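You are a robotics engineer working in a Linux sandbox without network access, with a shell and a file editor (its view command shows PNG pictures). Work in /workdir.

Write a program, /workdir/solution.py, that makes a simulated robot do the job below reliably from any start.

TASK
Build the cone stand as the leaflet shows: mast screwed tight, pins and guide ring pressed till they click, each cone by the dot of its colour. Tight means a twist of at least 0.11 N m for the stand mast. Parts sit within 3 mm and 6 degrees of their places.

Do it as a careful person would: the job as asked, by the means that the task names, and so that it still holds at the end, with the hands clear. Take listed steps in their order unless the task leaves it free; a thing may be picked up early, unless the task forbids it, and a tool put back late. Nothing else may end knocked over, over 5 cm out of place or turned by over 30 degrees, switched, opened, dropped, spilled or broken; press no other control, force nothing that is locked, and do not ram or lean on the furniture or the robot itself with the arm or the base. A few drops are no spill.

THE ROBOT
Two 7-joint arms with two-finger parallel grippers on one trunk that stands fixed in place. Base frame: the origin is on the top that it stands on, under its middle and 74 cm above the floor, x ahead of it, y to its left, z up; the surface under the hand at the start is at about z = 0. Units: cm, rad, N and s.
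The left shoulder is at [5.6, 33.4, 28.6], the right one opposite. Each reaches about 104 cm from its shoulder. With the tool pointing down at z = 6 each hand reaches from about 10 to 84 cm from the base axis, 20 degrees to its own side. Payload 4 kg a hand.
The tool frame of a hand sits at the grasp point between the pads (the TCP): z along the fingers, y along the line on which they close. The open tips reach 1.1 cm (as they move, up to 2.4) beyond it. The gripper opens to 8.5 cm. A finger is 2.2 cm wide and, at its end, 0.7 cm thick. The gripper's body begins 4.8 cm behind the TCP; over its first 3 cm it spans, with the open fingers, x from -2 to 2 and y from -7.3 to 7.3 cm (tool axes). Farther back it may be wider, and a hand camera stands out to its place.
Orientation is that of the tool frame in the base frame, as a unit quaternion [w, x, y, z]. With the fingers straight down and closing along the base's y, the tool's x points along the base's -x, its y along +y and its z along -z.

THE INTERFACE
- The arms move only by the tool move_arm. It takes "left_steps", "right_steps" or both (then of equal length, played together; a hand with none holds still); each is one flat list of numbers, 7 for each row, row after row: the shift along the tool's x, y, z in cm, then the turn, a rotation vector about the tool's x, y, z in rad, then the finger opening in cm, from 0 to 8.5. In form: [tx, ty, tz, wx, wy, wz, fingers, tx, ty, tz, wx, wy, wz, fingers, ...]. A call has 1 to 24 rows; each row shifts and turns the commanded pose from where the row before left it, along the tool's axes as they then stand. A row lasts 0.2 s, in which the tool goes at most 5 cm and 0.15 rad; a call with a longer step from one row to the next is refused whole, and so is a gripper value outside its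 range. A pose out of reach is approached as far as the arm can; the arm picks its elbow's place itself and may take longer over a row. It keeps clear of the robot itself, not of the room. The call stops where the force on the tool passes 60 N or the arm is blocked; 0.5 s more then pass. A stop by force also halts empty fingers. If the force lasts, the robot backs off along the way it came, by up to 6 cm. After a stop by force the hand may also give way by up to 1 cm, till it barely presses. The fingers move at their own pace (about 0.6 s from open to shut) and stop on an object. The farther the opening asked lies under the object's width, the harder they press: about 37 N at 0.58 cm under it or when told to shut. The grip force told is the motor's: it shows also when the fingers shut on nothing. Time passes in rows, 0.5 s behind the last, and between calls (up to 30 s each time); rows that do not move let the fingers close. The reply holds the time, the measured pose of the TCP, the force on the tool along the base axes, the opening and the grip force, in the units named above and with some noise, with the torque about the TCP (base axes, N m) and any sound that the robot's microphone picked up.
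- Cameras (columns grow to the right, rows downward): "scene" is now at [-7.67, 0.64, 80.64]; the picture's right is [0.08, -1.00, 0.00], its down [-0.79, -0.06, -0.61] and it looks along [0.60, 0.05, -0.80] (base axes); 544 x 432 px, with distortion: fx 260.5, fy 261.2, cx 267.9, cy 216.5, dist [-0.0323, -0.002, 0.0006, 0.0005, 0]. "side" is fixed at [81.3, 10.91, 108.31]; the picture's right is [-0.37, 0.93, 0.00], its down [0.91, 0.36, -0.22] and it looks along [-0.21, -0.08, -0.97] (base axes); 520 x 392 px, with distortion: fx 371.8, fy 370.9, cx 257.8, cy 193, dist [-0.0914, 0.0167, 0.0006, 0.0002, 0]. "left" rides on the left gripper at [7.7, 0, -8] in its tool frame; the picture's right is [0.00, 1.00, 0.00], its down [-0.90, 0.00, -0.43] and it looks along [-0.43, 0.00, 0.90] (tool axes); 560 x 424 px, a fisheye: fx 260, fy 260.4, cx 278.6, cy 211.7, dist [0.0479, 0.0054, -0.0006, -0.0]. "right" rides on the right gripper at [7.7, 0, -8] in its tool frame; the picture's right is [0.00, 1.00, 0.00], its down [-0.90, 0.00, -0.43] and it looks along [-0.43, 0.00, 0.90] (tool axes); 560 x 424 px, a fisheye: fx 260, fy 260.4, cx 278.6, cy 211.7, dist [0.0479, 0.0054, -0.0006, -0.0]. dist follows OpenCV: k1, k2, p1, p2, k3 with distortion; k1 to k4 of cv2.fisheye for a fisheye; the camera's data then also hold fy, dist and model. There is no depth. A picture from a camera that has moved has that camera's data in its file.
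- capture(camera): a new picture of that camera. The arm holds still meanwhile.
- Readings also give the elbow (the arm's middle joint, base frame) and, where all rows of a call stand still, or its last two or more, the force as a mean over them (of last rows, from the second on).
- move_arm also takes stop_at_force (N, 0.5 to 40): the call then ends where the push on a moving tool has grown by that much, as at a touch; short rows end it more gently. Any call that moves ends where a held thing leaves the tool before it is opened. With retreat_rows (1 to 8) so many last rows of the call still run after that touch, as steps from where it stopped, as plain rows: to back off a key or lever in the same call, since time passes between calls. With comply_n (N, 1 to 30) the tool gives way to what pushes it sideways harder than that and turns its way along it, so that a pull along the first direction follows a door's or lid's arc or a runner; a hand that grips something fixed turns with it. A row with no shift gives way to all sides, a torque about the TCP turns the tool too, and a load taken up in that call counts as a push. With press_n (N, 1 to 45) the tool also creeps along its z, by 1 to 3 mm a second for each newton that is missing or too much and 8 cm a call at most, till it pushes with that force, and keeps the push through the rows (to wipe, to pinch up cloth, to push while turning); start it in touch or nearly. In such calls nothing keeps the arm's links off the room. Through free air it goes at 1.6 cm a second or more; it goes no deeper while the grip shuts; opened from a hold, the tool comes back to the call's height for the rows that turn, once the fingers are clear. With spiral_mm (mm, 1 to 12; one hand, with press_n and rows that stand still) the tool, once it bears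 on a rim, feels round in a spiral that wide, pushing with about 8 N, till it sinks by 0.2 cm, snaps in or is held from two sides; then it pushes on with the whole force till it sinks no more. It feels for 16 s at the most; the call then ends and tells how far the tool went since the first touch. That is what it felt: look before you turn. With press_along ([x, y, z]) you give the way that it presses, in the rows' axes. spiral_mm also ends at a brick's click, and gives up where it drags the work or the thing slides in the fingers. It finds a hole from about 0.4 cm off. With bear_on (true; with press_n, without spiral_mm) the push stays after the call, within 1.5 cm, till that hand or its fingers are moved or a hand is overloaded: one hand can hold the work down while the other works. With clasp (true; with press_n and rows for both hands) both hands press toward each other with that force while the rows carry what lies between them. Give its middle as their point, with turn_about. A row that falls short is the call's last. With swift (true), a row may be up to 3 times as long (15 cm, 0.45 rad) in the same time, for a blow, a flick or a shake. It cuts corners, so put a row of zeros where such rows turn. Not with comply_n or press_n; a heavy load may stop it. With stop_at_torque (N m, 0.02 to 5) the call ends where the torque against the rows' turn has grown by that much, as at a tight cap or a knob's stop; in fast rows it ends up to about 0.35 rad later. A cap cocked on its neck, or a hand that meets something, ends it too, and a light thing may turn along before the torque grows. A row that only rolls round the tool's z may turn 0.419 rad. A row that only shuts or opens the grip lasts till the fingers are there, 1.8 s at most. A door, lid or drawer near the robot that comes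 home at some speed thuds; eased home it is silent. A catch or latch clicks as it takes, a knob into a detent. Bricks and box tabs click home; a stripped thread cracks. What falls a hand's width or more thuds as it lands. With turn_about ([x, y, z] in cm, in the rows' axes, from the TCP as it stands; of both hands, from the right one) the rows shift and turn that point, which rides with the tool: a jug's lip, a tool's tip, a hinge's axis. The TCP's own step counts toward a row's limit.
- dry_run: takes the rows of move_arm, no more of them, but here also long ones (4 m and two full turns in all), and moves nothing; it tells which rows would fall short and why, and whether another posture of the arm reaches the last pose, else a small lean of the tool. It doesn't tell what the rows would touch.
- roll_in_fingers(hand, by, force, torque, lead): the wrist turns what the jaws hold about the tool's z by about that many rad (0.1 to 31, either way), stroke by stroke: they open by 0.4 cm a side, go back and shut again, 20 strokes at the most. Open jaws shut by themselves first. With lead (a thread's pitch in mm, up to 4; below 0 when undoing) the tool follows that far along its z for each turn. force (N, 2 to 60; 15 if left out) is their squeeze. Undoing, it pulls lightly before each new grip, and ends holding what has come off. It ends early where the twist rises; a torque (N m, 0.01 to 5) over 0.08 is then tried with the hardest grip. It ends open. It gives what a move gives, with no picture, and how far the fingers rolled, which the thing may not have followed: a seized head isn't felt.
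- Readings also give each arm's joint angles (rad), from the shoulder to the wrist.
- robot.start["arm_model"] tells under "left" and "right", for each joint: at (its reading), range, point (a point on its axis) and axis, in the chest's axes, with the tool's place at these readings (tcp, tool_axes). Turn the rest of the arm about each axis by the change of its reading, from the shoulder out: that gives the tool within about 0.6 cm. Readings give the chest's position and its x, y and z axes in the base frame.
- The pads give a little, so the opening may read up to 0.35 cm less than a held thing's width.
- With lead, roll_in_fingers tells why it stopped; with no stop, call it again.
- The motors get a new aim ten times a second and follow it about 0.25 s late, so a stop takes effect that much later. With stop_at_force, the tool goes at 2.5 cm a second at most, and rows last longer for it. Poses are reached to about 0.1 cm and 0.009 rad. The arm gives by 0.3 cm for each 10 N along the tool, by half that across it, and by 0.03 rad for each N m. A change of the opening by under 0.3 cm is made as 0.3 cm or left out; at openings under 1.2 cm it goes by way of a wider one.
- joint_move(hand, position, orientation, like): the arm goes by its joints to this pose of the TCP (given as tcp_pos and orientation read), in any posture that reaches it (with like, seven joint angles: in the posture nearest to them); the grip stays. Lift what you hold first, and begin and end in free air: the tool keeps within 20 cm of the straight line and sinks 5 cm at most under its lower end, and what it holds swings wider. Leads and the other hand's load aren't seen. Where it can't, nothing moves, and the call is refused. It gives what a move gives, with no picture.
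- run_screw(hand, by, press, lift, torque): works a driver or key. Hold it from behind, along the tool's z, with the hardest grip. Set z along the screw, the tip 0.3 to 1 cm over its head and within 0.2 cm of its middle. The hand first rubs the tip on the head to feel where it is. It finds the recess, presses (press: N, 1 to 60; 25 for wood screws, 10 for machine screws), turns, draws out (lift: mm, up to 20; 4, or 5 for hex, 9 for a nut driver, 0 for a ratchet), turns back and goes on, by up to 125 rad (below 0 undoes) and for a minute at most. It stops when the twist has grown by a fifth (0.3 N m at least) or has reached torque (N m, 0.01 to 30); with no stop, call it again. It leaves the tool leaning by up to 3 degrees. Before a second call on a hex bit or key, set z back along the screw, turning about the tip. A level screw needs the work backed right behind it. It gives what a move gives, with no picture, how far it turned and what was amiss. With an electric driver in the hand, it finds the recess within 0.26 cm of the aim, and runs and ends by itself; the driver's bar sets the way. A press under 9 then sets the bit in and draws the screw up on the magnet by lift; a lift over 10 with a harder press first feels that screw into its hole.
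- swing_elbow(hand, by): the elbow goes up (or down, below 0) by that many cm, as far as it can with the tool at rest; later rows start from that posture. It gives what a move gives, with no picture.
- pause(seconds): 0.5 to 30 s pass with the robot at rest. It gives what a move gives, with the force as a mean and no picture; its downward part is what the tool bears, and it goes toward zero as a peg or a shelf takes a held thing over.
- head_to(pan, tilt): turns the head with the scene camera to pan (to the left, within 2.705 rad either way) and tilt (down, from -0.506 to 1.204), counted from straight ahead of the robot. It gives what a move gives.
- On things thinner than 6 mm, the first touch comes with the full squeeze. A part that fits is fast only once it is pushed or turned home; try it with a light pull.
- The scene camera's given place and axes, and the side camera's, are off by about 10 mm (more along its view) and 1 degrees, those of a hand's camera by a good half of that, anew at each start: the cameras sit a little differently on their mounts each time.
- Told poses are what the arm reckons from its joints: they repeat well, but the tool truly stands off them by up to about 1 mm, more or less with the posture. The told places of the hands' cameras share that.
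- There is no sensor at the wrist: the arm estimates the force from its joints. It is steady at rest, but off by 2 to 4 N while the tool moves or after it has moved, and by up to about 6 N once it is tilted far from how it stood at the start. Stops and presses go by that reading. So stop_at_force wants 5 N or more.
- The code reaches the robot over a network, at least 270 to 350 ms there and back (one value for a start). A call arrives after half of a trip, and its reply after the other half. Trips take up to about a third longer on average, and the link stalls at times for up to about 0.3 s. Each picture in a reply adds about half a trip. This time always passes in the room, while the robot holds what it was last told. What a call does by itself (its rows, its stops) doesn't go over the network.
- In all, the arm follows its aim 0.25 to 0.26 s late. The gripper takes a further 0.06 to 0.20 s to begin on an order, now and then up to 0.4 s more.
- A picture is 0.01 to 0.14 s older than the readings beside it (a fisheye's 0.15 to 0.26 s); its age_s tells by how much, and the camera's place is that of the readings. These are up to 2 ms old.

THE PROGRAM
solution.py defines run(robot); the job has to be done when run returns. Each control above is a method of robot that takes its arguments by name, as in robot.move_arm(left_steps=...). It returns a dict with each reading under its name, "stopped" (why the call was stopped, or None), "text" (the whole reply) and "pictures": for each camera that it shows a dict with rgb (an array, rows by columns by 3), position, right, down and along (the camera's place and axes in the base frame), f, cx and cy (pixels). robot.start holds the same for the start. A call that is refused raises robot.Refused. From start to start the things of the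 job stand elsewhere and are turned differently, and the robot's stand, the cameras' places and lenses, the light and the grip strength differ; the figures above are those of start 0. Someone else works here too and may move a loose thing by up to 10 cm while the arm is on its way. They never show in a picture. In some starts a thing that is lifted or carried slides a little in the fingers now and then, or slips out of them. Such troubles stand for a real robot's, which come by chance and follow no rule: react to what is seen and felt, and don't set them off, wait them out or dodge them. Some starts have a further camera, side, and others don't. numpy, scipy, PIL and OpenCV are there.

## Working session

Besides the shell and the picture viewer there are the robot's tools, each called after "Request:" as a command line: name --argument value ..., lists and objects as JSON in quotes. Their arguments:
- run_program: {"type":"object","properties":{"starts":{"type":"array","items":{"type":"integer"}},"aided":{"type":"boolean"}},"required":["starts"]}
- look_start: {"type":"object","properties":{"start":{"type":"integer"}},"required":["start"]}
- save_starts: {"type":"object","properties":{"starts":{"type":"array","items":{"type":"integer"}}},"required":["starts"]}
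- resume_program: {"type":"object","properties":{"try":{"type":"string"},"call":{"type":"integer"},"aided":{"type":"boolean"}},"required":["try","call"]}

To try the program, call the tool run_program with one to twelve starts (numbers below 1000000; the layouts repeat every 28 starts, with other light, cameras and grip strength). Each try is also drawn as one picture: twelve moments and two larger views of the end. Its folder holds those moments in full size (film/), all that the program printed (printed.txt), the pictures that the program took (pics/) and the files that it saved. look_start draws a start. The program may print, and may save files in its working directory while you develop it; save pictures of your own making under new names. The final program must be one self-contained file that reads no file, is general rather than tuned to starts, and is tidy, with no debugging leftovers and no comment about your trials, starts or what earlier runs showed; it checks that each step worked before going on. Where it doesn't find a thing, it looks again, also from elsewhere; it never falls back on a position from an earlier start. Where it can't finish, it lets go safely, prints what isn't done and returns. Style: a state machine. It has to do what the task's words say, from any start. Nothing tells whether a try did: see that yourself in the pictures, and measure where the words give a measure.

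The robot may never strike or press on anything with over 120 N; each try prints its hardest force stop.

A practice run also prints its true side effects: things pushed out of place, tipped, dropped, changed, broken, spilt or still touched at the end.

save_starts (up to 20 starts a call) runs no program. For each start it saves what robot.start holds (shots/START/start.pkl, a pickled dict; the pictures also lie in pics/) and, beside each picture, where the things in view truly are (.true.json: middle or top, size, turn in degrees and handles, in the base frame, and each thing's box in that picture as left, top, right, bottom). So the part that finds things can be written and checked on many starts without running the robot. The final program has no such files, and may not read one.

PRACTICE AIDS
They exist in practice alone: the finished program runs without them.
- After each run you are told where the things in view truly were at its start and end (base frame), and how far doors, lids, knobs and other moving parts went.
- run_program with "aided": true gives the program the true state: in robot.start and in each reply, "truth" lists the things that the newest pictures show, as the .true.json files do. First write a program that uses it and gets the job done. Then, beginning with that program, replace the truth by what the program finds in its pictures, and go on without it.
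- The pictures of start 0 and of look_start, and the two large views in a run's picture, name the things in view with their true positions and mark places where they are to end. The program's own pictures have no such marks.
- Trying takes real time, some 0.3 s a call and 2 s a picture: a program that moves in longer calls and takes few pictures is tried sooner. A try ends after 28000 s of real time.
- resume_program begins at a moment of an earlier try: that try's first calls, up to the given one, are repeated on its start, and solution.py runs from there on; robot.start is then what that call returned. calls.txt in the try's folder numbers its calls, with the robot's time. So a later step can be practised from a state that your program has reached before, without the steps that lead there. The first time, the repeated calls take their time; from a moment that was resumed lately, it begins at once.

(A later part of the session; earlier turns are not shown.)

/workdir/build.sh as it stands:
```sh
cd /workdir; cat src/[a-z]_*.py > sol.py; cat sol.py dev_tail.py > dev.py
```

```bash
cd /workdir; cat src/g_job.py
```

```text
# ---------------------------------------------------------------------------- the job

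MAST_TORQUE = 0.22
THREAD_PITCH_MM = 1.25
SETBACKS_PER_PART = 7
CALIBRATION_VIEWS = ((0, 30, 0), (-1.9, 27, 12), (-0.9, 23, -8), (0, 29, 14), (0.9, 23, 8), (1.9, 27, -12))


class Job:
    """The state machine. Each state does one step, checks it and returns the next state."""

    def __init__(self, robot):
        self.link = Link(robot)
        self.hands = [Hand(self.link, name) for name in ("left", "right")]
        self.bench = Bench(self.hands)
        self.slots = self.slot = self.plan = self.hand = self.overview = None
        self.focus = None                   # where a part went missing
        self.base_lost = False
        self.views = []
        self.setbacks = collections.Counter()
        self.misses = 0                     # failed attempts with the part in its present grasp

    def run(self):
        state = self.overlook
        while state:
            try:
                state = state()
            except Setback as setback:
                print(f"{state.__name__}: {setback}")
                self.setbacks[self.slot] += 1
                state = self.recover if self.setbacks[self.slot] <= SETBACKS_PER_PART else self.give_up

    def open_slots(self):
        filled = [part.slot for part in self.bench.parts]
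        return [slot for slot in self.slots if slot not in filled]

    # ---- finding things

    def overlook(self):
        """Moves the arms out of the head camera's way and finds the base and the leaflet."""
        for hand in self.hands:
            hand.shift(max(32 - hand.pose.p[2], 0) * Z)
        for hand in self.hands:
            self.bench.park(hand)
        for pan, tilt in ((0, 1.05), (0.45, 0.9), (-0.45, 0.9)):
            self.link.call("head_to", pan=pan, tilt=tilt)
            view = View(self.link.picture("scene"))
            base, score = find_base(view, 50 * X, 45)
            leaflet, match = find_leaflet(view, base)
            if score > 0.4 and match > 0.4:
                self.overview, self.bench.base, self.bench.leaflet = view, base, leaflet
                self.bench.unseen = 10.5
                return self.calibrate
        raise Setback("the base and the leaflet are not to be seen")

    def calibrate(self):
        """Finds each hand camera's place on its tool, and the base's pose, from views of the base."""
        bench, self.views = self.bench, []
        rough = bench.base
        for hand in self.hands:
            views, sightings = [], []
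            for twist, distance, aside in CALIBRATION_VIEWS:
                view = bench.look_at(bench.base.p, distance, hand, twist, aside * hand.side)
                if view and bench.spot_base(view):
                    views.append(view)
                    sightings.append(base_marks(view, bench.base, [], 0.4))
            if len(views) < 4:
                raise Setback(f"the {hand.name} camera does not make out the base")
            mount, base, errors = fit_mount(views, sightings, bench.base)
            if max(errors) > 1.2:
                raise Setback("the views of the base do not agree")
            hand.mount, bench.base = mount, base
            for view in views:
                view.remount(mount)
            self.views += views
        eye = self.overview.camera.p
        self.overview.camera = self.overview.camera.turned(swing(rough.p - eye, bench.base.p - eye), eye)
        bench.leaflet = find_leaflet(self.overview, bench.base)[0]
        self.slots = leaflet_slots(dot_colours(self.views, bench.base))
        return self.survey

    def survey(self):
        """Looks at the focus, then over the whole table and again from elsewhere, until no part is missing."""
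        bench, rounds = self.bench, []
        if self.focus is not None:
            rounds.append([(self.focus + 7 * heading(2.5 * twist), twist) for twist in (-1.6, -0.5, 0.5, 1.6)])
        for xs, ys in (((24, 48, 72), (-46, -23, 0, 23, 46)), ((16, 38, 60, 78), (-35, -12, 12, 35))):
            aims = filter(bench.beside_leaflet, (vec(x, y, 0) for x in xs for y in ys))
            rounds.append([(aim, None) for aim in sorted(aims, key=bearing)])
        views, self.views, self.focus = self.views, [], None
        for aims in rounds:
            views += filter(None, [bench.look_at(aim, 34, twist=twist) for aim, twist in aims])
            bench.update(views)
            if bench.complete():
                break
        bench.unseen = -9.0
        return self.choose

    def relocate(self):
        """Finds the base again after it has been moved."""
        bench = self.bench
        bench.unseen = 25.0
        for hand in self.hands:
            top = max(28 - (hand.body()[:len(hand.tool_balls()), 2]).min(), 0)
            hand.shift(top * Z)
        for hand in self.hands:
            bench.park(hand)
        free = next(hand for hand in self.hands if not hand.load)
        for twist, aside in ((0, 0), (-1.5, 10), (1.5, -10), (-0.7, -14), (0.7, 14)):
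            view = bench.look_at(bench.base.p, 42, free, twist, aside)
            if view and bench.spot_base(view):
                self.base_lost, bench.unseen = False, -9.0
                return self.carry if bench.other(free).load else self.choose
        raise Setback("the base is not to be seen")

    # ---- fetching a part

    def choose(self):
        """Picks the next slot in the leaflet's order, and a part and a grasp for it."""
        bench, slots = self.bench, self.open_slots()
        if not slots:
            return self.inspect
        slots = [slot for slot in slots if slot.step == slots[0].step]
        slots.sort(key=lambda slot: -norm(slot.pose(bench.base).p))
        options = [(slot, [part]) for slot in slots for part in bench.loose() if slot.holds(part, bench.base)]
        options += [(slot, [part for part in bench.loose() if part.kind is slot.kind]) for slot in slots]
        for slot, parts in options:
            lying_mast = slot.kind is MAST and parts and not parts[0].upright
            self.plan = passing_plan(bench, slot, parts[0]) if lying_mast else direct_plan(bench, slot, parts)
            if self.plan:
                self.slot, self.hand, self.misses = slot, self.plan.hand, 0
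                return self.approach
        raise Setback(f"no {slots[0].kind.name} is found within reach")

    def approach(self):
        """Goes above the part and makes sure that it and its neighbours are where they were seen."""
        bench, hand, plan = self.bench, self.hand, self.plan
        bench.park(bench.other(hand))
        if hand.wound_up:
            bench.park(hand)
        hand.asked = plan.part.kind.opening
        bench.travel(hand, plan.pick.shifted(approach_rise(plan.part, plan.grasp)))
        view, others = hand.look(), bench.others(plan.part)
        self.focus = plan.part.centre * [1, 1, 0]
        part, share = fit_resting([view], plan.part, others, 0.3)
        if share < 0.4 or presence([view], part, others)[1] < 0.5:
            bench.parts = others
            raise Setback(f"the {part.kind.name} is not where it was")
        for other in bench.loose():
            seen, fill = presence([view], other, bench.others(other))
            if norm(other.centre - part.centre) < 18 and seen > 0.9 and fill < 0.25:
                bench.parts.remove(other)
                raise Setback(f"a {other.kind.name} nearby is not where it was")
        plan.pick = part.pose @ plan.part.pose.inverse() @ plan.pick
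        plan.part.pose = part.pose
        return self.grasp

    def grasp(self):
        bench, hand, plan = self.bench, self.hand, self.plan
        kind, rise = plan.part.kind, approach_rise(plan.part, plan.grasp)
        hand.glide(plan.pick.shifted(rise))
        if hand.shift(plan.pick.p + 0.15 * Z - hand.pose.p, 0.5, stop_at_force=9):
            raise Setback(f"the fingers met something on their way to the {kind.name}")
        hand.centre(0 * Z, plan.pick.p)
        height = MAST_MIDDLE if plan.passing else kind.grip_height
        if not hand.closes_on(kind.width(height)):
            raise Setback(f"the fingers closed to {hand.opening} cm, not on the {kind.name}")
        bench.parts.remove(plan.part)
        held = hand.pose.inverse() @ plan.part.pose
        hand.load = Part(kind, held.shifted(-held.at(height)[1] * Y))
        if self.slot.holds(plan.part, bench.base):
            return self.steady if kind is MAST else self.insert
        hand.shift(min(rise[2], 5) * Z, 1.2)
        return self.hand_over if plan.passing else self.carry

    def fit_load(self, hand, views, slack):
        """The held part as the views show it, and the share of its outline that bears this out."""
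        kind, tool = hand.load.kind, next(view.tool for view in views if view.hand is hand)
        spread = vec(0.1 * slack, 0.02, 0.1 * slack, 0.006, 0.02 * slack, 0.03 if kind is RING else 1e-3)
        part, share = fit_part(views, kind, tool @ hand.load.pose, self.bench.parts, spread, tool.R)
        return Part(kind, tool.inverse() @ part.pose), share

    def hand_over(self):
        """Passes the mast from the hand that has it by its middle to the one that will screw it in."""
        bench, giver, taker = self.bench, self.hand, self.bench.other(self.hand)
        give, take = self.plan.passing
        bench.travel(giver, give)
        taker.asked = MAST.opening
        bench.travel(taker, take.shifted(-5.5 * take.axis))
        views = [giver.look(), taker.look()]
        giver.load, share = self.fit_load(giver, views, 2)
        if share < 0.3:
            raise Setback("the mast is not in the fingers as it was taken")
        mast = giver.carried.pose
        take = take.turned(swing(-take.axis, mast.axis), take.p)
        take = Pose(mast.at(grasp_pose(MAST, MAST.grip_height, 0.0).p[2]), take.R)
        taker.glide(take.shifted(-5.5 * take.axis))
        if taker.shift(take.p - taker.pose.p, 0.5, stop_at_force=9):
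            raise Setback("the fingers met the mast's head")
        taker.centre(0 * Z, take.p)
        if not taker.closes_on(MAST.grip_width):
            raise Setback("the second hand missed the mast")
        taker.load, giver.load = Part(MAST, taker.pose.inverse() @ giver.carried.pose), None
        self.hand, self.plan.passing = taker, None
        giver.grip(MAST.opening)
        giver.shift(-6 * giver.pose.axis)
        taker.load, _ = self.fit_load(taker, [giver.look(), taker.look()], 2)
        return self.carry

    # ---- building it in

    def hover(self, slot):
        bench, hand = self.bench, self.hand
        bench.park(bench.other(hand))
        cost, pose = placing(bench, hand, slot, hand.load.pose.inverse())
        if np.isinf(cost):
            raise Setback(f"the {slot.kind.name} can't be brought to its place in this grasp")
        bench.travel(hand, pose.shifted(slot.travel()))

    def carry(self):
        self.hover(self.slot)
        return self.examine

    def examine(self):
        """Measures the base and the part in one picture, and in case of doubt also from the side."""
        bench, hand, kind = self.bench, self.hand, self.slot.kind
        view = hand.look()
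        if not bench.track_base(view, [hand.carried], kind is RING):
            self.base_lost = True
            raise Setback("the base is not where it was")
        load, share = self.fit_load(hand, [view], 0.6)
        moved = norm(load.pose.p - hand.load.pose.p)
        if kind is MAST or self.misses or share < 0.5 or moved > 0.2:
            side = bench.look_across(hand.carried.pose.at(0.5), view)
            base = side and bench.base_in(side, [hand.carried], kind is RING)
            if base:
                side.camera = bench.base @ base.inverse() @ side.camera
                load, share = self.fit_load(hand, [view, side], 3)
        if share < 0.2:
            raise Setback(f"the {kind.name} is not in the fingers as it was taken")
        hand.load = load
        return self.steady if kind is MAST else self.align

    def steady(self):
        """The free hand pins the base down with its fingertips, so that it doesn't turn with the mast."""
        bench, helper = self.bench, self.bench.other(self.hand)
        pose = steadying_pose(bench, helper)
        if pose is None:
            raise Setback("the free hand can't reach the base")
        helper.asked = 0
        bench.travel(helper, pose.shifted(3.5 * Z))
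        if not helper.shift(-4.5 * Z, 0.3, stop_at_force=6):
            raise Setback("the free hand does not meet the base")
        helper.press(14, 8, bear_on=True)
        if self.height() < self.slot.entry:
            return self.insert
        bench.track_base(self.hand.look(), [self.hand.carried])
        return self.align

    def align(self):
        """Brings the part upright and right over its slot."""
        hand, slot, base = self.hand, self.slot, self.bench.base
        part = hand.carried.pose
        part = Pose(slot.pose(base, slot.entry + 0.7).p, turn(swing(part.axis, Z)) @ part.R)
        if slot.kind is RING:
            part = part.turned(wrap(base.yaw - part.yaw, np.pi / 2) * Z, part.p)
        hand.glide(part @ hand.load.pose.inverse(), 1.0)
        hand.centre(hand.load.pose.p, part.p)
        return self.insert

    def height(self):
        return self.hand.carried.pose.p[2]

    def lower(self, floor):
        """Lowers the part until it bears on something, or down to this height."""
        for force in (6, 8, 10):
            before = self.height()
            self.hand.shift(min(floor - before, -0.1) * Z, 0.33, stop_at_force=force)
            if self.height() < floor + 1.3 or self.height() > before - 0.7:
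                break

    def insert(self):
        hand, slot = self.hand, self.slot
        self.lower(slot.seat - 0.3)
        if self.height() > slot.entry - 0.4:
            hand.press(12)
            self.lower(slot.seat - 0.3)
        if self.height() > slot.entry - 0.4 and self.misses:
            hand.press(10, spiral_mm=3)
            self.lower(slot.seat - 0.3)
        if self.height() > min(slot.entry - 0.3, slot.seat + 1.0):
            raise Setback(f"the {slot.kind.name} does not go in")
        return {MAST: self.start_thread, PIN: self.click, RING: self.click}.get(slot.kind, self.release)

    def click(self):
        for force in (16, 24, 31, 38, 45):
            self.hand.press(force)
            if any(sound in str(self.link.readings.get("heard")) for sound in ("snap", "click")):
                return self.release
        raise Setback(f"the {self.slot.kind.name} does not click")

    def start_thread(self):
        """Gives the mast its first half turn without letting go of it."""
        bench, hand = self.bench, self.hand
        tool, mast = hand.pose, hand.carried.pose
        turns = np.arange(0.14, min(hand.twist(hand.here[None])[0] + 1.9, 3.4), 0.14)
        hand.follow([tool.turned(-angle * mast.axis, mast.p) for angle in turns],
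                    press_n=8, stop_at_torque=MAST_TORQUE)
        bench.parts.append(Part(MAST, self.slot.pose(bench.base, self.slot.seat + 0.4)))
        hand.load, self.focus = None, bench.base.p
        hand.grip(3.2)
        return self.tighten

    def tighten(self):
        """Rolls the mast down, with the hand centred on it anew for each turn, until it is tight twice."""
        bench, hand = self.bench, self.hand
        mast, tight = bench.parts[-1], 0
        for _ in range(12):
            view = hand.look()
            bench.track_base(view, by_mast=True)
            mast.pose = self.slot.pose(bench.base, mast.pose.p[2])
            if presence([view], mast, bench.others(mast))[1] < 0.5:
                raise Setback("the mast does not stand on its stud")
            grasp = mast.pose.at(grasp_pose(MAST, MAST.grip_height, 0.0).p[2])
            hand.glide(Pose(grasp, turn(swing(hand.pose.axis, -Z)) @ hand.pose.R))
            hand.centre(0 * Z, grasp)
            reply = self.link.call("roll_in_fingers", hand=hand.name, by=6.5, lead=THREAD_PITCH_MM,
                                   torque=MAST_TORQUE)
            hand.asked, rolled = hand.opening, reply["fingers rolled"]
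            mast.pose.p[2] = max(mast.pose.p[2] - rolled * THREAD_PITCH_MM / (20 * np.pi), self.slot.seat)
            tight = tight + 1 if "torque" in str(reply["stopped"]) else 0
            if tight > 1 and rolled < 1.5:
                bench.parts.remove(mast)
                return self.release
        raise Setback("the mast does not get tight")

    def let_go(self, part):
        """Opens the fingers and lifts them clear of the part."""
        hand = self.hand
        hand.load = None
        self.bench.parts.append(part)
        hand.grip(part.kind.opening)
        hand.shift((part.pose.at(part.kind.length)[2] + 3.6 - hand.pose.p[2]) * Z, 1.5)

    def release(self):
        part = Part(self.slot.kind, self.slot.pose(self.bench.base))
        part.slot = self.slot
        self.let_go(part)
        if part.kind is MAST:
            self.bench.other(self.hand).shift(4 * Z)
        return self.verify

    def check_seat(self, part, views):
        """Takes a built-in part for a loose one again unless the views show it in its place."""
        bench, others = self.bench, self.bench.others(part)
        spread = [0.1, 0.1, 0.25 if len(views) > 1 else 0.05, 0.02, 0.02, 0.05 if part.kind is RING else 1e-3]
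        fitted, share = fit_part(views, part.kind, part.pose, others, spread)
        seen, fill = presence(views, fitted, others)
        miss = part.pose.inverse() @ fitted.pose
        wrong = norm(miss.at(part.kind.length / 2) - part.kind.length / 2 * Z) > 0.45 or miss.tilt > 0.1
        if seen > 0.5 and (wrong or share < 0.3 or fill < 0.4):
            bench.parts, self.focus = others, part.centre * [1, 1, 0]
            raise Setback(f"the {part.kind.name} is not home")

    def verify(self):
        view = self.hand.look()
        self.bench.track_base(view)
        self.check_seat(self.bench.parts[-1], [view])
        self.focus = None
        return self.choose

    def inspect(self):
        """Checks the finished stand from several sides."""
        bench = self.bench
        sights = [bench.look_at(bench.base.at(8) + 3 * hand.side * Y, 36, hand, twist, aside)
                  for hand in self.hands for twist, aside in ((-1.2, 14), (1.2, -14))]
        views = list(filter(None, sights))
        for part in bench.built():
            if part.kind not in (PIN, HOLDER):
                self.check_seat(part, views)
        return self.finish

    # ---- ending, and what follows a setback

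    def recover(self):
        """Gets the hands free, then goes on from what they hold."""
        if self.slots is None:
            return self.overlook
        for hand in self.hands:
            if hand.load and not hand.holding:
                hand.load, self.focus = None, hand.pose.p * [1, 1, 0]
            if not hand.load and norm(hand.pose.p - hand.parking.p) > 2:
                if hand.holding:
                    hand.grip(min(hand.opening + 1.5, 8.5))
                hand.shift(-5 * hand.pose.axis, 0.5, stop_at_force=12)
        loaded = self.hand and self.hand.load
        if loaded and self.height() < self.slot.entry + 2:
            self.hand.shift((self.slot.entry + 2.2 - self.height()) * Z, 0.5, stop_at_force=12)
        if self.base_lost:
            return self.relocate
        if not loaded:
            for hand in self.hands:
                hand.asked = 8.5
            return self.survey
        self.misses += 1
        if self.plan.passing:
            return self.hand_over
        return self.carry if self.misses < 4 else self.put_back

    def put_back(self):
        """Sets the part down where it was taken from, to take it anew."""
        bench, kind, place = self.bench, self.hand.load.kind, self.plan.part.pose.p
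        self.hover(Slot(None, kind, bench.base.local(place), 3.0, 1.0))
        self.lower(-0.3)
        self.focus = place * [1, 1, 0]
        self.let_go(self.hand.carried)
        return self.survey

    def give_up(self):
        """Puts down what is held, takes the hands away and tells what is left to do."""
        steps = [self.put_back] if self.hand and self.hand.load and not self.plan.passing else []
        for step in steps + [self.withdraw]:
            try:
                step()
            except Setback as setback:
                print(f"give_up: {setback}")
        left = [slot.kind.name for slot in self.open_slots()] if self.slots else ["everything"]
        print("Not done:", ", ".join(left) or "the last check of the stand")
        return None

    def withdraw(self):
        for hand in self.hands:
            if hand.load:
                hand.shift((1 - (hand.carried.balls[:, 2]).min()) * Z, 0.5, stop_at_force=8)
                hand.load = None
            if hand.holding:
                hand.grip(min(hand.opening + 2, 8.5))
                hand.shift(8 * Z)
        for hand in self.hands:
            self.bench.park(hand)

    def finish(self):
        self.withdraw()
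        print("The cone stand is built.")
        return None


def run(robot):
    Job(robot).run()
```

```bash
cd /workdir; sh build.sh; cp dev.py solution.py; cat src/e_hand.py src/f_bench.py
```

```text
# ---------------------------------------------------------------------------- the hands

class Setback(Exception):
    """A step did not go as planned."""


class NoWay(Setback):
    """There is no clear way to a pose; nothing has moved."""


class Link:
    """The robot and its latest readings."""

    def __init__(self, robot):
        self.robot, self.readings = robot, robot.start

    def call(self, control, **arguments):
        try:
            self.readings = getattr(self.robot, control)(**arguments)
        except self.robot.Refused as refusal:
            raise Setback(f"{control} was refused: {refusal}") from refusal
        return self.readings

    def picture(self, camera):
        return self.robot.capture(camera=camera)["pictures"][camera]


class Hand(Arm):
    def __init__(self, link, name):
        super().__init__(name)
        self.link, self.name = link, name
        self.mount = CAMERA_MOUNT
        self.asked = min(self.opening, 8.5)
        self.load = None                    # the part in the fingers, posed in the tool frame
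        self.camera_offset = told_camera(link.readings["pictures"][name]).p - (self.pose @ CAMERA_MOUNT).p
        self.parking = Pose((36, 62 * self.side, 33), turn((np.pi + 0.75 * self.side) * Z) @ DOWN)

    def reading(self, name):
        return self.link.readings[f"{self.name}_{name}"]

    @property
    def pose(self):
        R = Rotation.from_quat(np.roll(self.reading("orientation"), -1)).as_matrix()
        return Pose(self.reading("tcp_pos"), R)

    @property
    def opening(self):
        return self.reading("opening")

    @property
    def here(self):
        return self.coordinates([self.pose], -self.side * self.reading("joint angles")[6])[0]

    @property
    def carried(self):
        """The load, posed in the robot's frame."""
        return Part(self.load.kind, self.pose @ self.load.pose)

    @property
    def holding(self):
        return self.asked == 0 and self.opening > 0.4

    @property
    def wound_up(self):
        """Whether the shoulder has turned over into the posture in which it soon meets its stop."""
        joints = self.reading("joint angles")
        return joints[1] < 0 or abs(joints[0]) > 2.2

    def tool_balls(self):
        if self.load:
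            return np.vstack([gripper_balls(self.opening), self.load.balls])
        return np.unique(np.vstack([gripper_balls(self.opening), gripper_balls(self.asked)]), axis=0)

    def body(self):
        return self.balls(self.here[None], self.tool_balls(), np.array(self.reading("elbow")))[0]

    def look(self):
        picture = self.link.picture(self.name)
        tool = told_camera(picture).shifted(-self.camera_offset) @ CAMERA_MOUNT.inverse()
        return View(picture, self, tool, self.opening)

    def steps(self, poses):
        """The rows that lead from where the tool is through these poses."""
        moves = [a.inverse() @ b for a, b in zip([self.pose] + poses, poses)]
        rows = [[*move.p, *Rotation.from_matrix(move.R).as_rotvec(), self.asked] for move in moves]
        return {f"{self.name}_steps": np.ravel(rows).tolist()}

    def follow(self, poses, **options):
        """Moves through the poses. Returns whether a touch that was asked for ended the move."""
        for i in range(0, len(poses), 24):
            stopped = self.link.call("move_arm", **self.steps(poses[i:i + 24]), **options)["stopped"]
            if self.load and not self.holding:
                raise Setback(f"the {self.load.kind.name} has left the fingers")
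            if stopped and not options:
                raise Setback(f"the {self.name} arm was stopped: {stopped}")
            if stopped:
                return True
        return False

    def glide(self, goal, step=2.0, **options):
        """Goes straight to a nearby pose."""
        start = self.here
        end = self.coordinates([goal], self.twist(start[None])[0])[0]
        return self.follow(poses_of(between(start, end, step, 0.1)), **options)

    def shift(self, shift, step=2.0, **options):
        shares = np.linspace(0, 1, int(norm(shift) / step) + 2)[1:]
        return self.follow([self.pose.shifted(share * shift) for share in shares], **options)

    def centre(self, point, goal):
        """Shifts the tool until this point of its frame is at the goal, as nearly as the arm can."""
        for _ in range(3):
            miss = goal - self.pose.apply(point)
            coarse = abs(miss) > [0.056, 0.056, 0.1]
            if not coarse.any():
                break
            self.shift(miss * coarse)

    def in_reach(self, route):
        count = 24 // (len(route) - 1)
        q = np.vstack([np.linspace(a, b, count + 1)[1:] for a, b in zip(route, route[1:])])
        try:
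            return "fall short" not in self.link.robot.dry_run(**self.steps(poses_of(q)))["text"]
        except self.link.robot.Refused:
            return False

    def travel(self, goal, obstacles):
        """Goes round the obstacles to a pose."""
        router = Router(self, self.here, self.coordinates([goal])[0], self.tool_balls(), obstacles)
        route = next(filter(self.in_reach, router.routes()), None)
        if route is None:
            raise NoWay(f"the {self.name} hand finds no clear way to {goal.p.round()}")
        legs = [between(a, b, 3.0 if self.load else 4.3, 0.13) for a, b in zip(route, route[1:])]
        self.follow(poses_of(np.vstack([np.vstack([leg, leg[-1]]) for leg in legs])))
        if norm(self.pose.p - goal.p) > 1.0 or norm(self.pose.R - goal.R).max() > 0.08:
            raise Setback(f"the {self.name} hand fell short of {goal.p.round()}")

    def unwind(self):
        """Takes the plain posture at the parking place."""
        orientation = np.roll(Rotation.from_matrix(self.parking.R).as_quat(), 1)
        self.link.call("joint_move", hand=self.name, position=self.parking.p.tolist(),
                       orientation=orientation.tolist(), like=[-0.75 * self.side, 0.3, 0, 1.5, 0, 1.3, 0])

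    def grip(self, opening):
        self.asked = opening
        self.follow([self.pose] * 2)

    def closes_on(self, width):
        self.grip(0)
        return abs(self.opening - width) < 0.45

    def press(self, force, rows=6, **options):
        """Pushes straight down on the spot."""
        self.follow([self.pose] * rows, press_n=force, press_along=(-self.pose.R[2]).tolist(), **options)

    @staticmethod
    def viewpoints(aim, distance, leans, aside=0.0):
        """Tool poses at these leans from which the camera has aim this far ahead and to its right."""
        sight = CAMERA_MOUNT.p + distance * vec(-0.3, 0, 0.954) + aside * Y
        spins = turn(angles(16)[:, None] * Z) @ DOWN
        return [Pose(aim - R @ sight, R) for lean in leans for R in turn(lean) @ spins]


# ---------------------------------------------------------------------------- the bench

class Slot:
    """Where a part belongs on the base: the heights of its lower end as it enters and once it is home."""

    def __init__(self, step, kind, place, entry, seat):
        self.step, self.kind, self.place, self.entry, self.seat = step, kind, place * [1, 1, 0], entry, seat

    def pose(self, base, height=None):
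        return base @ Pose(self.place + (self.seat if height is None else height) * Z)

    def travel(self):
        """From the seat up to where the part hovers before it goes in."""
        return (self.entry + 2.2 - self.seat) * Z

    def holds(self, part, base):
        """Whether a part is on its way into this slot already."""
        place = self.pose(base).local(part.pose.p)
        return (part.kind is self.kind and part.pose.tilt < 0.15 and norm(place[:2]) < 0.35
                and -0.6 < place[2] < self.entry - self.seat - 0.2)


def leaflet_slots(colours):
    return ([Slot(0, MAST, 0 * Z, 3.4, 2.3)]
            + [Slot(1, PIN, hole, BASE_TOP, 0.6) for hole in HOLES]
            + [Slot(2, HOLDER, hole, 9.4, 2.1) for hole in HOLES]
            + [Slot(3, CONES[colour], hole, 9.4, 2.4) for hole, colour in zip(HOLES, colours)]
            + [Slot(4, RING, 0 * Z, 23.5, 22.2)])


class Bench:
    """What is known of the things on the table, and the hands' ways between them."""

    def __init__(self, hands):
        self.hands = hands
        self.base = self.leaflet = None
        self.parts = []
        self.unseen = 27.0                  # height of the tallest thing whose place isn't known

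    def other(self, hand):
        return self.hands[self.hands[0] is hand]

    def loose(self):
        return [part for part in self.parts if part.slot is None]

    def built(self):
        return [part for part in self.parts if part.slot]

    def others(self, part):
        return [other for other in self.parts if other is not part]

    def complete(self):
        return len(self.parts) + sum(bool(hand.load) for hand in self.hands) >= sum(KIT.values())

    def beside_leaflet(self, point):
        return np.any(abs(self.leaflet.local(point)[:2]) > [21, 9.65])

    def obstacles(self, hand, without=(), floor=-9.0, other_parked=False, base=True):
        other = self.other(hand)
        body = (other.balls(other.coordinates([other.parking]), gripper_balls(8.5))[0]
                if other_parked else other.body())
        balls = [ROBOT_BALLS, body] + [part.balls for part in self.parts if part not in without]
        blocks = [below(max(floor, self.unseen))]
        if self.leaflet:
            blocks.append(block(self.leaflet.apply(LEAFLET), 1.5))
        if self.base and base:
            plate = np.vstack([BASE_HALF * CORNERS + z * Z for z in (0, BASE_TOP)])
            blocks.append(block(self.base.apply(plate)))
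        return Obstacles(balls, blocks)

    def travel(self, hand, goal):
        hand.travel(goal, self.obstacles(hand, floor=2.0))

    def park(self, hand):
        if norm(hand.pose.p - hand.parking.p) > 2:
            self.travel(hand, hand.parking)
        if hand.wound_up and not hand.load:
            hand.unwind()

    def view_from(self, hand, poses, costs):
        """The hand's view from the cheapest of these poses that it can get to, or None."""
        for i in np.argsort(costs)[:min(2, np.isfinite(costs).sum())]:
            try:
                self.travel(hand, poses[i])
                return hand.look()
            except NoWay:
                continue
        return None

    def look_at(self, aim, distance, hand=None, twist=None, aside=0.0):
        """A hand camera's view of a point from above, or None if no hand can get there."""
        for hand in [hand] if hand else sorted(self.hands, key=lambda hand: norm(hand.shoulder - aim)):
            across = unit(np.cross(aim - hand.shoulder, Z))
            poses = hand.viewpoints(aim, distance, np.outer([0, 0.3, 0.6, -0.3, -0.6], across), aside)
            q = hand.coordinates(poses)
            obstacles = self.obstacles(hand, floor=5.0, other_parked=True)
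            costs = hand.stance(poses, 0 * Z, hand.tool_balls(), obstacles) + 2 * norm(q[:, 3:5])
            costs += 0.3 * abs(q[:, 5] - hand.here[5]) if twist is None else 3 * abs(hand.twist(q) - twist)
            if np.isfinite(costs.min()):
                if norm((self.other(hand).pose.p - aim)[:2]) < 42:
                    self.park(self.other(hand))
                return self.view_from(hand, poses, costs)
        return None

    def look_across(self, aim, first):
        """The other hand's view of a point, as nearly across the first view as can be, or None."""
        hand = self.other(first.hand)
        across = heading(bearing(aim - hand.shoulder) - np.pi / 2 + vec(0, -0.6, 0.6, -1.2, 1.2))
        poses = hand.viewpoints(aim, 27, np.vstack([0.6 * across, 0.9 * across]))
        obstacles = self.obstacles(hand, floor=2.0)
        sights = unit(np.array([pose.apply(CAMERA_MOUNT.p) for pose in poses]) - aim)
        lines = aim + sights[:, None] * np.arange(4.5, 24, 1.5)[:, None]
        gaps = obstacles.gaps(np.concatenate([lines, 0 * lines[..., :1]], -1))
        costs = hand.stance(poses, 0 * Z, hand.tool_balls(), obstacles) + 8 * ramp(gaps, 1.2, 0)
        costs += 6 * np.maximum(sights @ unit(first.camera.p - aim), 0.3) ** 2
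        view = self.view_from(hand, poses, costs)
        if view:
            view.mask_gripper(first.tool, first.opening)
        return view

    def move_base(self, base):
        for part in self.built():
            part.pose = base @ self.base.inverse() @ part.pose
        self.base = base

    def base_in(self, view, covers=(), by_mast=False):
        """The base's pose as a view shows it, by its marks or else by its mast; None if it isn't there."""
        parts = self.parts + list(covers)
        base, agree = fit_base(view, self.base, parts)
        mast = next((part for part in self.built() if part.kind is MAST), None)
        if mast and (by_mast or agree < 2):
            others = [part for part in parts if part is not mast]
            start = base @ self.base.inverse() @ mast.pose
            fitted, share = fit_part([view], MAST, start, others, [0.2, 0.2, 0.01, 1e-3, 1e-3, 1e-3])
            seen, fill = presence([view], fitted, others)
            if share > 0.5 and seen > 0.2 and fill > 0.5:
                return base.shifted((fitted.pose.p - start.p) * [1, 1, 0])
        return base if agree >= 2 else None

    def track_base(self, view, covers=(), by_mast=False):
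        """Refits the base in a view; returns whether it was seen there."""
        base = self.base_in(view, covers, by_mast)
        if base:
            self.move_base(base)
        return bool(base)

    def spot_base(self, view):
        """Searches a view for the base, near its known place and turned as nearly as can be like it."""
        base, _ = find_base(view, self.base.p, 13)
        base = level_pose([*base.p[:2], self.base.yaw + wrap(base.yaw - self.base.yaw, np.pi / 2)])
        moved = [Part(part.kind, base @ self.base.inverse() @ part.pose) for part in self.built()]
        base, agree = fit_base(view, base, moved)
        if agree >= 3:
            self.move_base(base)
        return agree >= 3

    def update(self, views):
        """Drops the loose parts that are no longer in their places, and searches for what is missing."""
        for part in self.loose():
            others = self.others(part)
            seen, fill = presence(views, part, others)
            quality, again = confirmed(views, part, others) if seen > 1.5 else (0, part)
            if quality:
                part.pose = again.pose
            elif seen > 1.5 and fill < 0.6:
                self.parts = others
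        self.parts = find_parts(views, self.parts, self.beside_leaflet)


# ---------------------------------------------------------------------------- plans

MAST_MIDDLE = 10.2


class Plan:
    """How a part is taken, and for the lying mast also how it is passed to the other hand."""

    def __init__(self, cost, part, hand, grasp, pick, passing=None):
        self.cost, self.part, self.hand, self.grasp, self.pick = cost, part, hand, grasp, pick
        self.passing = passing              # the tool poses of the giver and of the taker


def cheapest(costs, options):
    return (costs.min(), options[costs.argmin()]) if len(options) else (np.inf, None)


def approach_rise(part, grasp):
    """From the grasp up to where the fingertips are above the part."""
    top = (part.balls[:, 2] + part.balls[:, 3]).max()
    return max(top + 3.4 - (part.pose @ grasp).p[2], 3.5) * Z if part.upright else 6.0 * Z


def finger_sweep(kind):
    return np.vstack([gripper_balls(kind.grip_width), gripper_balls(kind.opening)])


def in_line(bench, pose):
    """The parts that share a pose's upright axis: those that a part is set onto, or the part itself."""
    return [part for part in bench.parts if part.upright and norm((part.pose.p - pose.p)[:2]) < 0.5]


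def placing(bench, hand, slot, grasp):
    """The cost and tool pose of seating a part that is held like this, with the best turn about its axis."""
    kind, seat = slot.kind, slot.pose(bench.base)
    poses = [pose @ grasp for pose in spun(seat, seat_spins(kind))]
    obstacles = bench.obstacles(hand, in_line(bench, seat), other_parked=True)
    costs = hand.stance(poses, slot.travel(), finger_sweep(kind), obstacles)
    if kind is MAST:
        costs += abs(hand.twist(hand.coordinates(poses)) - 1.8)
    return cheapest(costs, poses)


def pickings(bench, hand, part, height, lean):
    """Cost, grasp and tool pose of each way in which a hand can take a part at this lean."""
    obstacles = bench.obstacles(hand, [part] + in_line(bench, part.pose), other_parked=True)
    for grasp, poses in grasps(part, height, lean):
        costs = hand.stance(poses, approach_rise(part, grasp), finger_sweep(part.kind), obstacles)
        if np.isfinite(costs.min()):
            yield costs.min(), grasp, poses[costs.argmin()]


def direct_plan(bench, slot, parts):
    """The easiest way to bring one of these parts to the slot in a single grasp."""
    best = None
    for lean in [0.0] if slot.kind is MAST else sorted(np.arange(-1.25, 1.3, 0.125), key=abs):
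        if best and best.cost < 4 * abs(lean):
            break
        for hand, part in itertools.product(bench.hands, parts):
            for cost, grasp, pick in pickings(bench, hand, part, part.kind.grip_height, lean):
                cost += 4 * abs(lean)
                if not best or cost < best.cost:
                    cost += placing(bench, hand, slot, grasp)[0]
                if cost < (best.cost if best else np.inf):
                    best = Plan(cost, part, hand, grasp, pick)
    return best


def passing_poses(bench, giver, grasp):
    """The cost and both tools' poses for passing the mast on, its head leaning toward the taker."""
    taker, best = bench.other(giver), (np.inf, None)
    second, fingers = grasp_pose(MAST, MAST.grip_height, 0.0), gripper_balls(MAST.opening)
    for x, y, z, veer in itertools.product((52, 44, 58), (6, -4, 14), (19, 25), (0, -0.5, 0.5)):
        slant = turn((veer + taker.side * np.pi / 2) * Z) @ turn(np.pi / 4 * Y)
        frame = Pose(vec(x, y * giver.side, z) - grasp.p[2] * slant[:, 2], slant)
        gives = [pose @ grasp for pose in spun(frame, [0, np.pi])]
        give = min(gives, key=lambda pose: pose.axis[2])
        obstacles = bench.obstacles(giver, floor=6.0, other_parked=True)
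        cost = giver.stance([give], -7 * give.axis, fingers, obstacles)[0]
        if cost < best[0]:
            obstacles = bench.obstacles(taker, floor=6.0, other_parked=True)
            obstacles.groups.append(giver.balls(giver.coordinates([give]), fingers)[0])
            takes = [pose @ second for pose in spun(frame, angles(12))]
            costs = taker.stance(takes, 5 * frame.axis, fingers, obstacles)
            extra, take = cheapest(costs + 0.3 * abs(taker.twist(taker.coordinates(takes)) - 1), takes)
            if cost + extra < best[0]:
                best = (cost + extra, (give, take))
        if best[0] < 1.2:
            break
    return best


def passing_plan(bench, slot, part):
    """One hand takes the lying mast by its middle, the other takes it over by its head."""
    second = grasp_pose(MAST, MAST.grip_height, 0.0)
    options = [(cost + 3 * abs(lean - np.pi / 2), giver, grasp, pick)
               for giver in bench.hands if np.isfinite(placing(bench, bench.other(giver), slot, second)[0])
               for lean in np.pi / 2 + vec(0, -0.2, 0.2, -0.4, 0.4, 0.6)
               for cost, grasp, pick in pickings(bench, giver, part, MAST_MIDDLE, lean)]
    for cost, giver, grasp, pick in sorted(options, key=lambda option: option[0]):
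        extra, passing = passing_poses(bench, giver, grasp)
        if passing:
            return Plan(cost + extra, part, giver, grasp, pick, passing)
    return None


def steadying_pose(bench, hand):
    """A pose with the shut fingertips just over the base near an edge, clear of the screwing hand."""
    poses = []
    for angle, veer, roll in itertools.product(angles(4), (0, -0.6, 0.6), (-np.pi / 2, np.pi / 2, 0)):
        R = bench.base.R @ turn((angle + veer) * Z) @ turn(0.55 * Y) @ turn(roll * Z) @ DOWN
        tip = bench.base.apply(7.3 * heading(angle) + BASE_TOP * Z)
        poses.append(Pose(tip + 0.6 * Z - tip_reach(0) * R[:, 2], R))
    obstacles = bench.obstacles(hand, base=False)
    obstacles.groups.append(vec(*[(*(bench.base.p + z * Z), 10.0) for z in (27, 32, 37)]))
    cost, pose = cheapest(hand.stance(poses, 4 * Z, gripper_balls(0), obstacles), poses)
    return pose if np.isfinite(cost) else None
```

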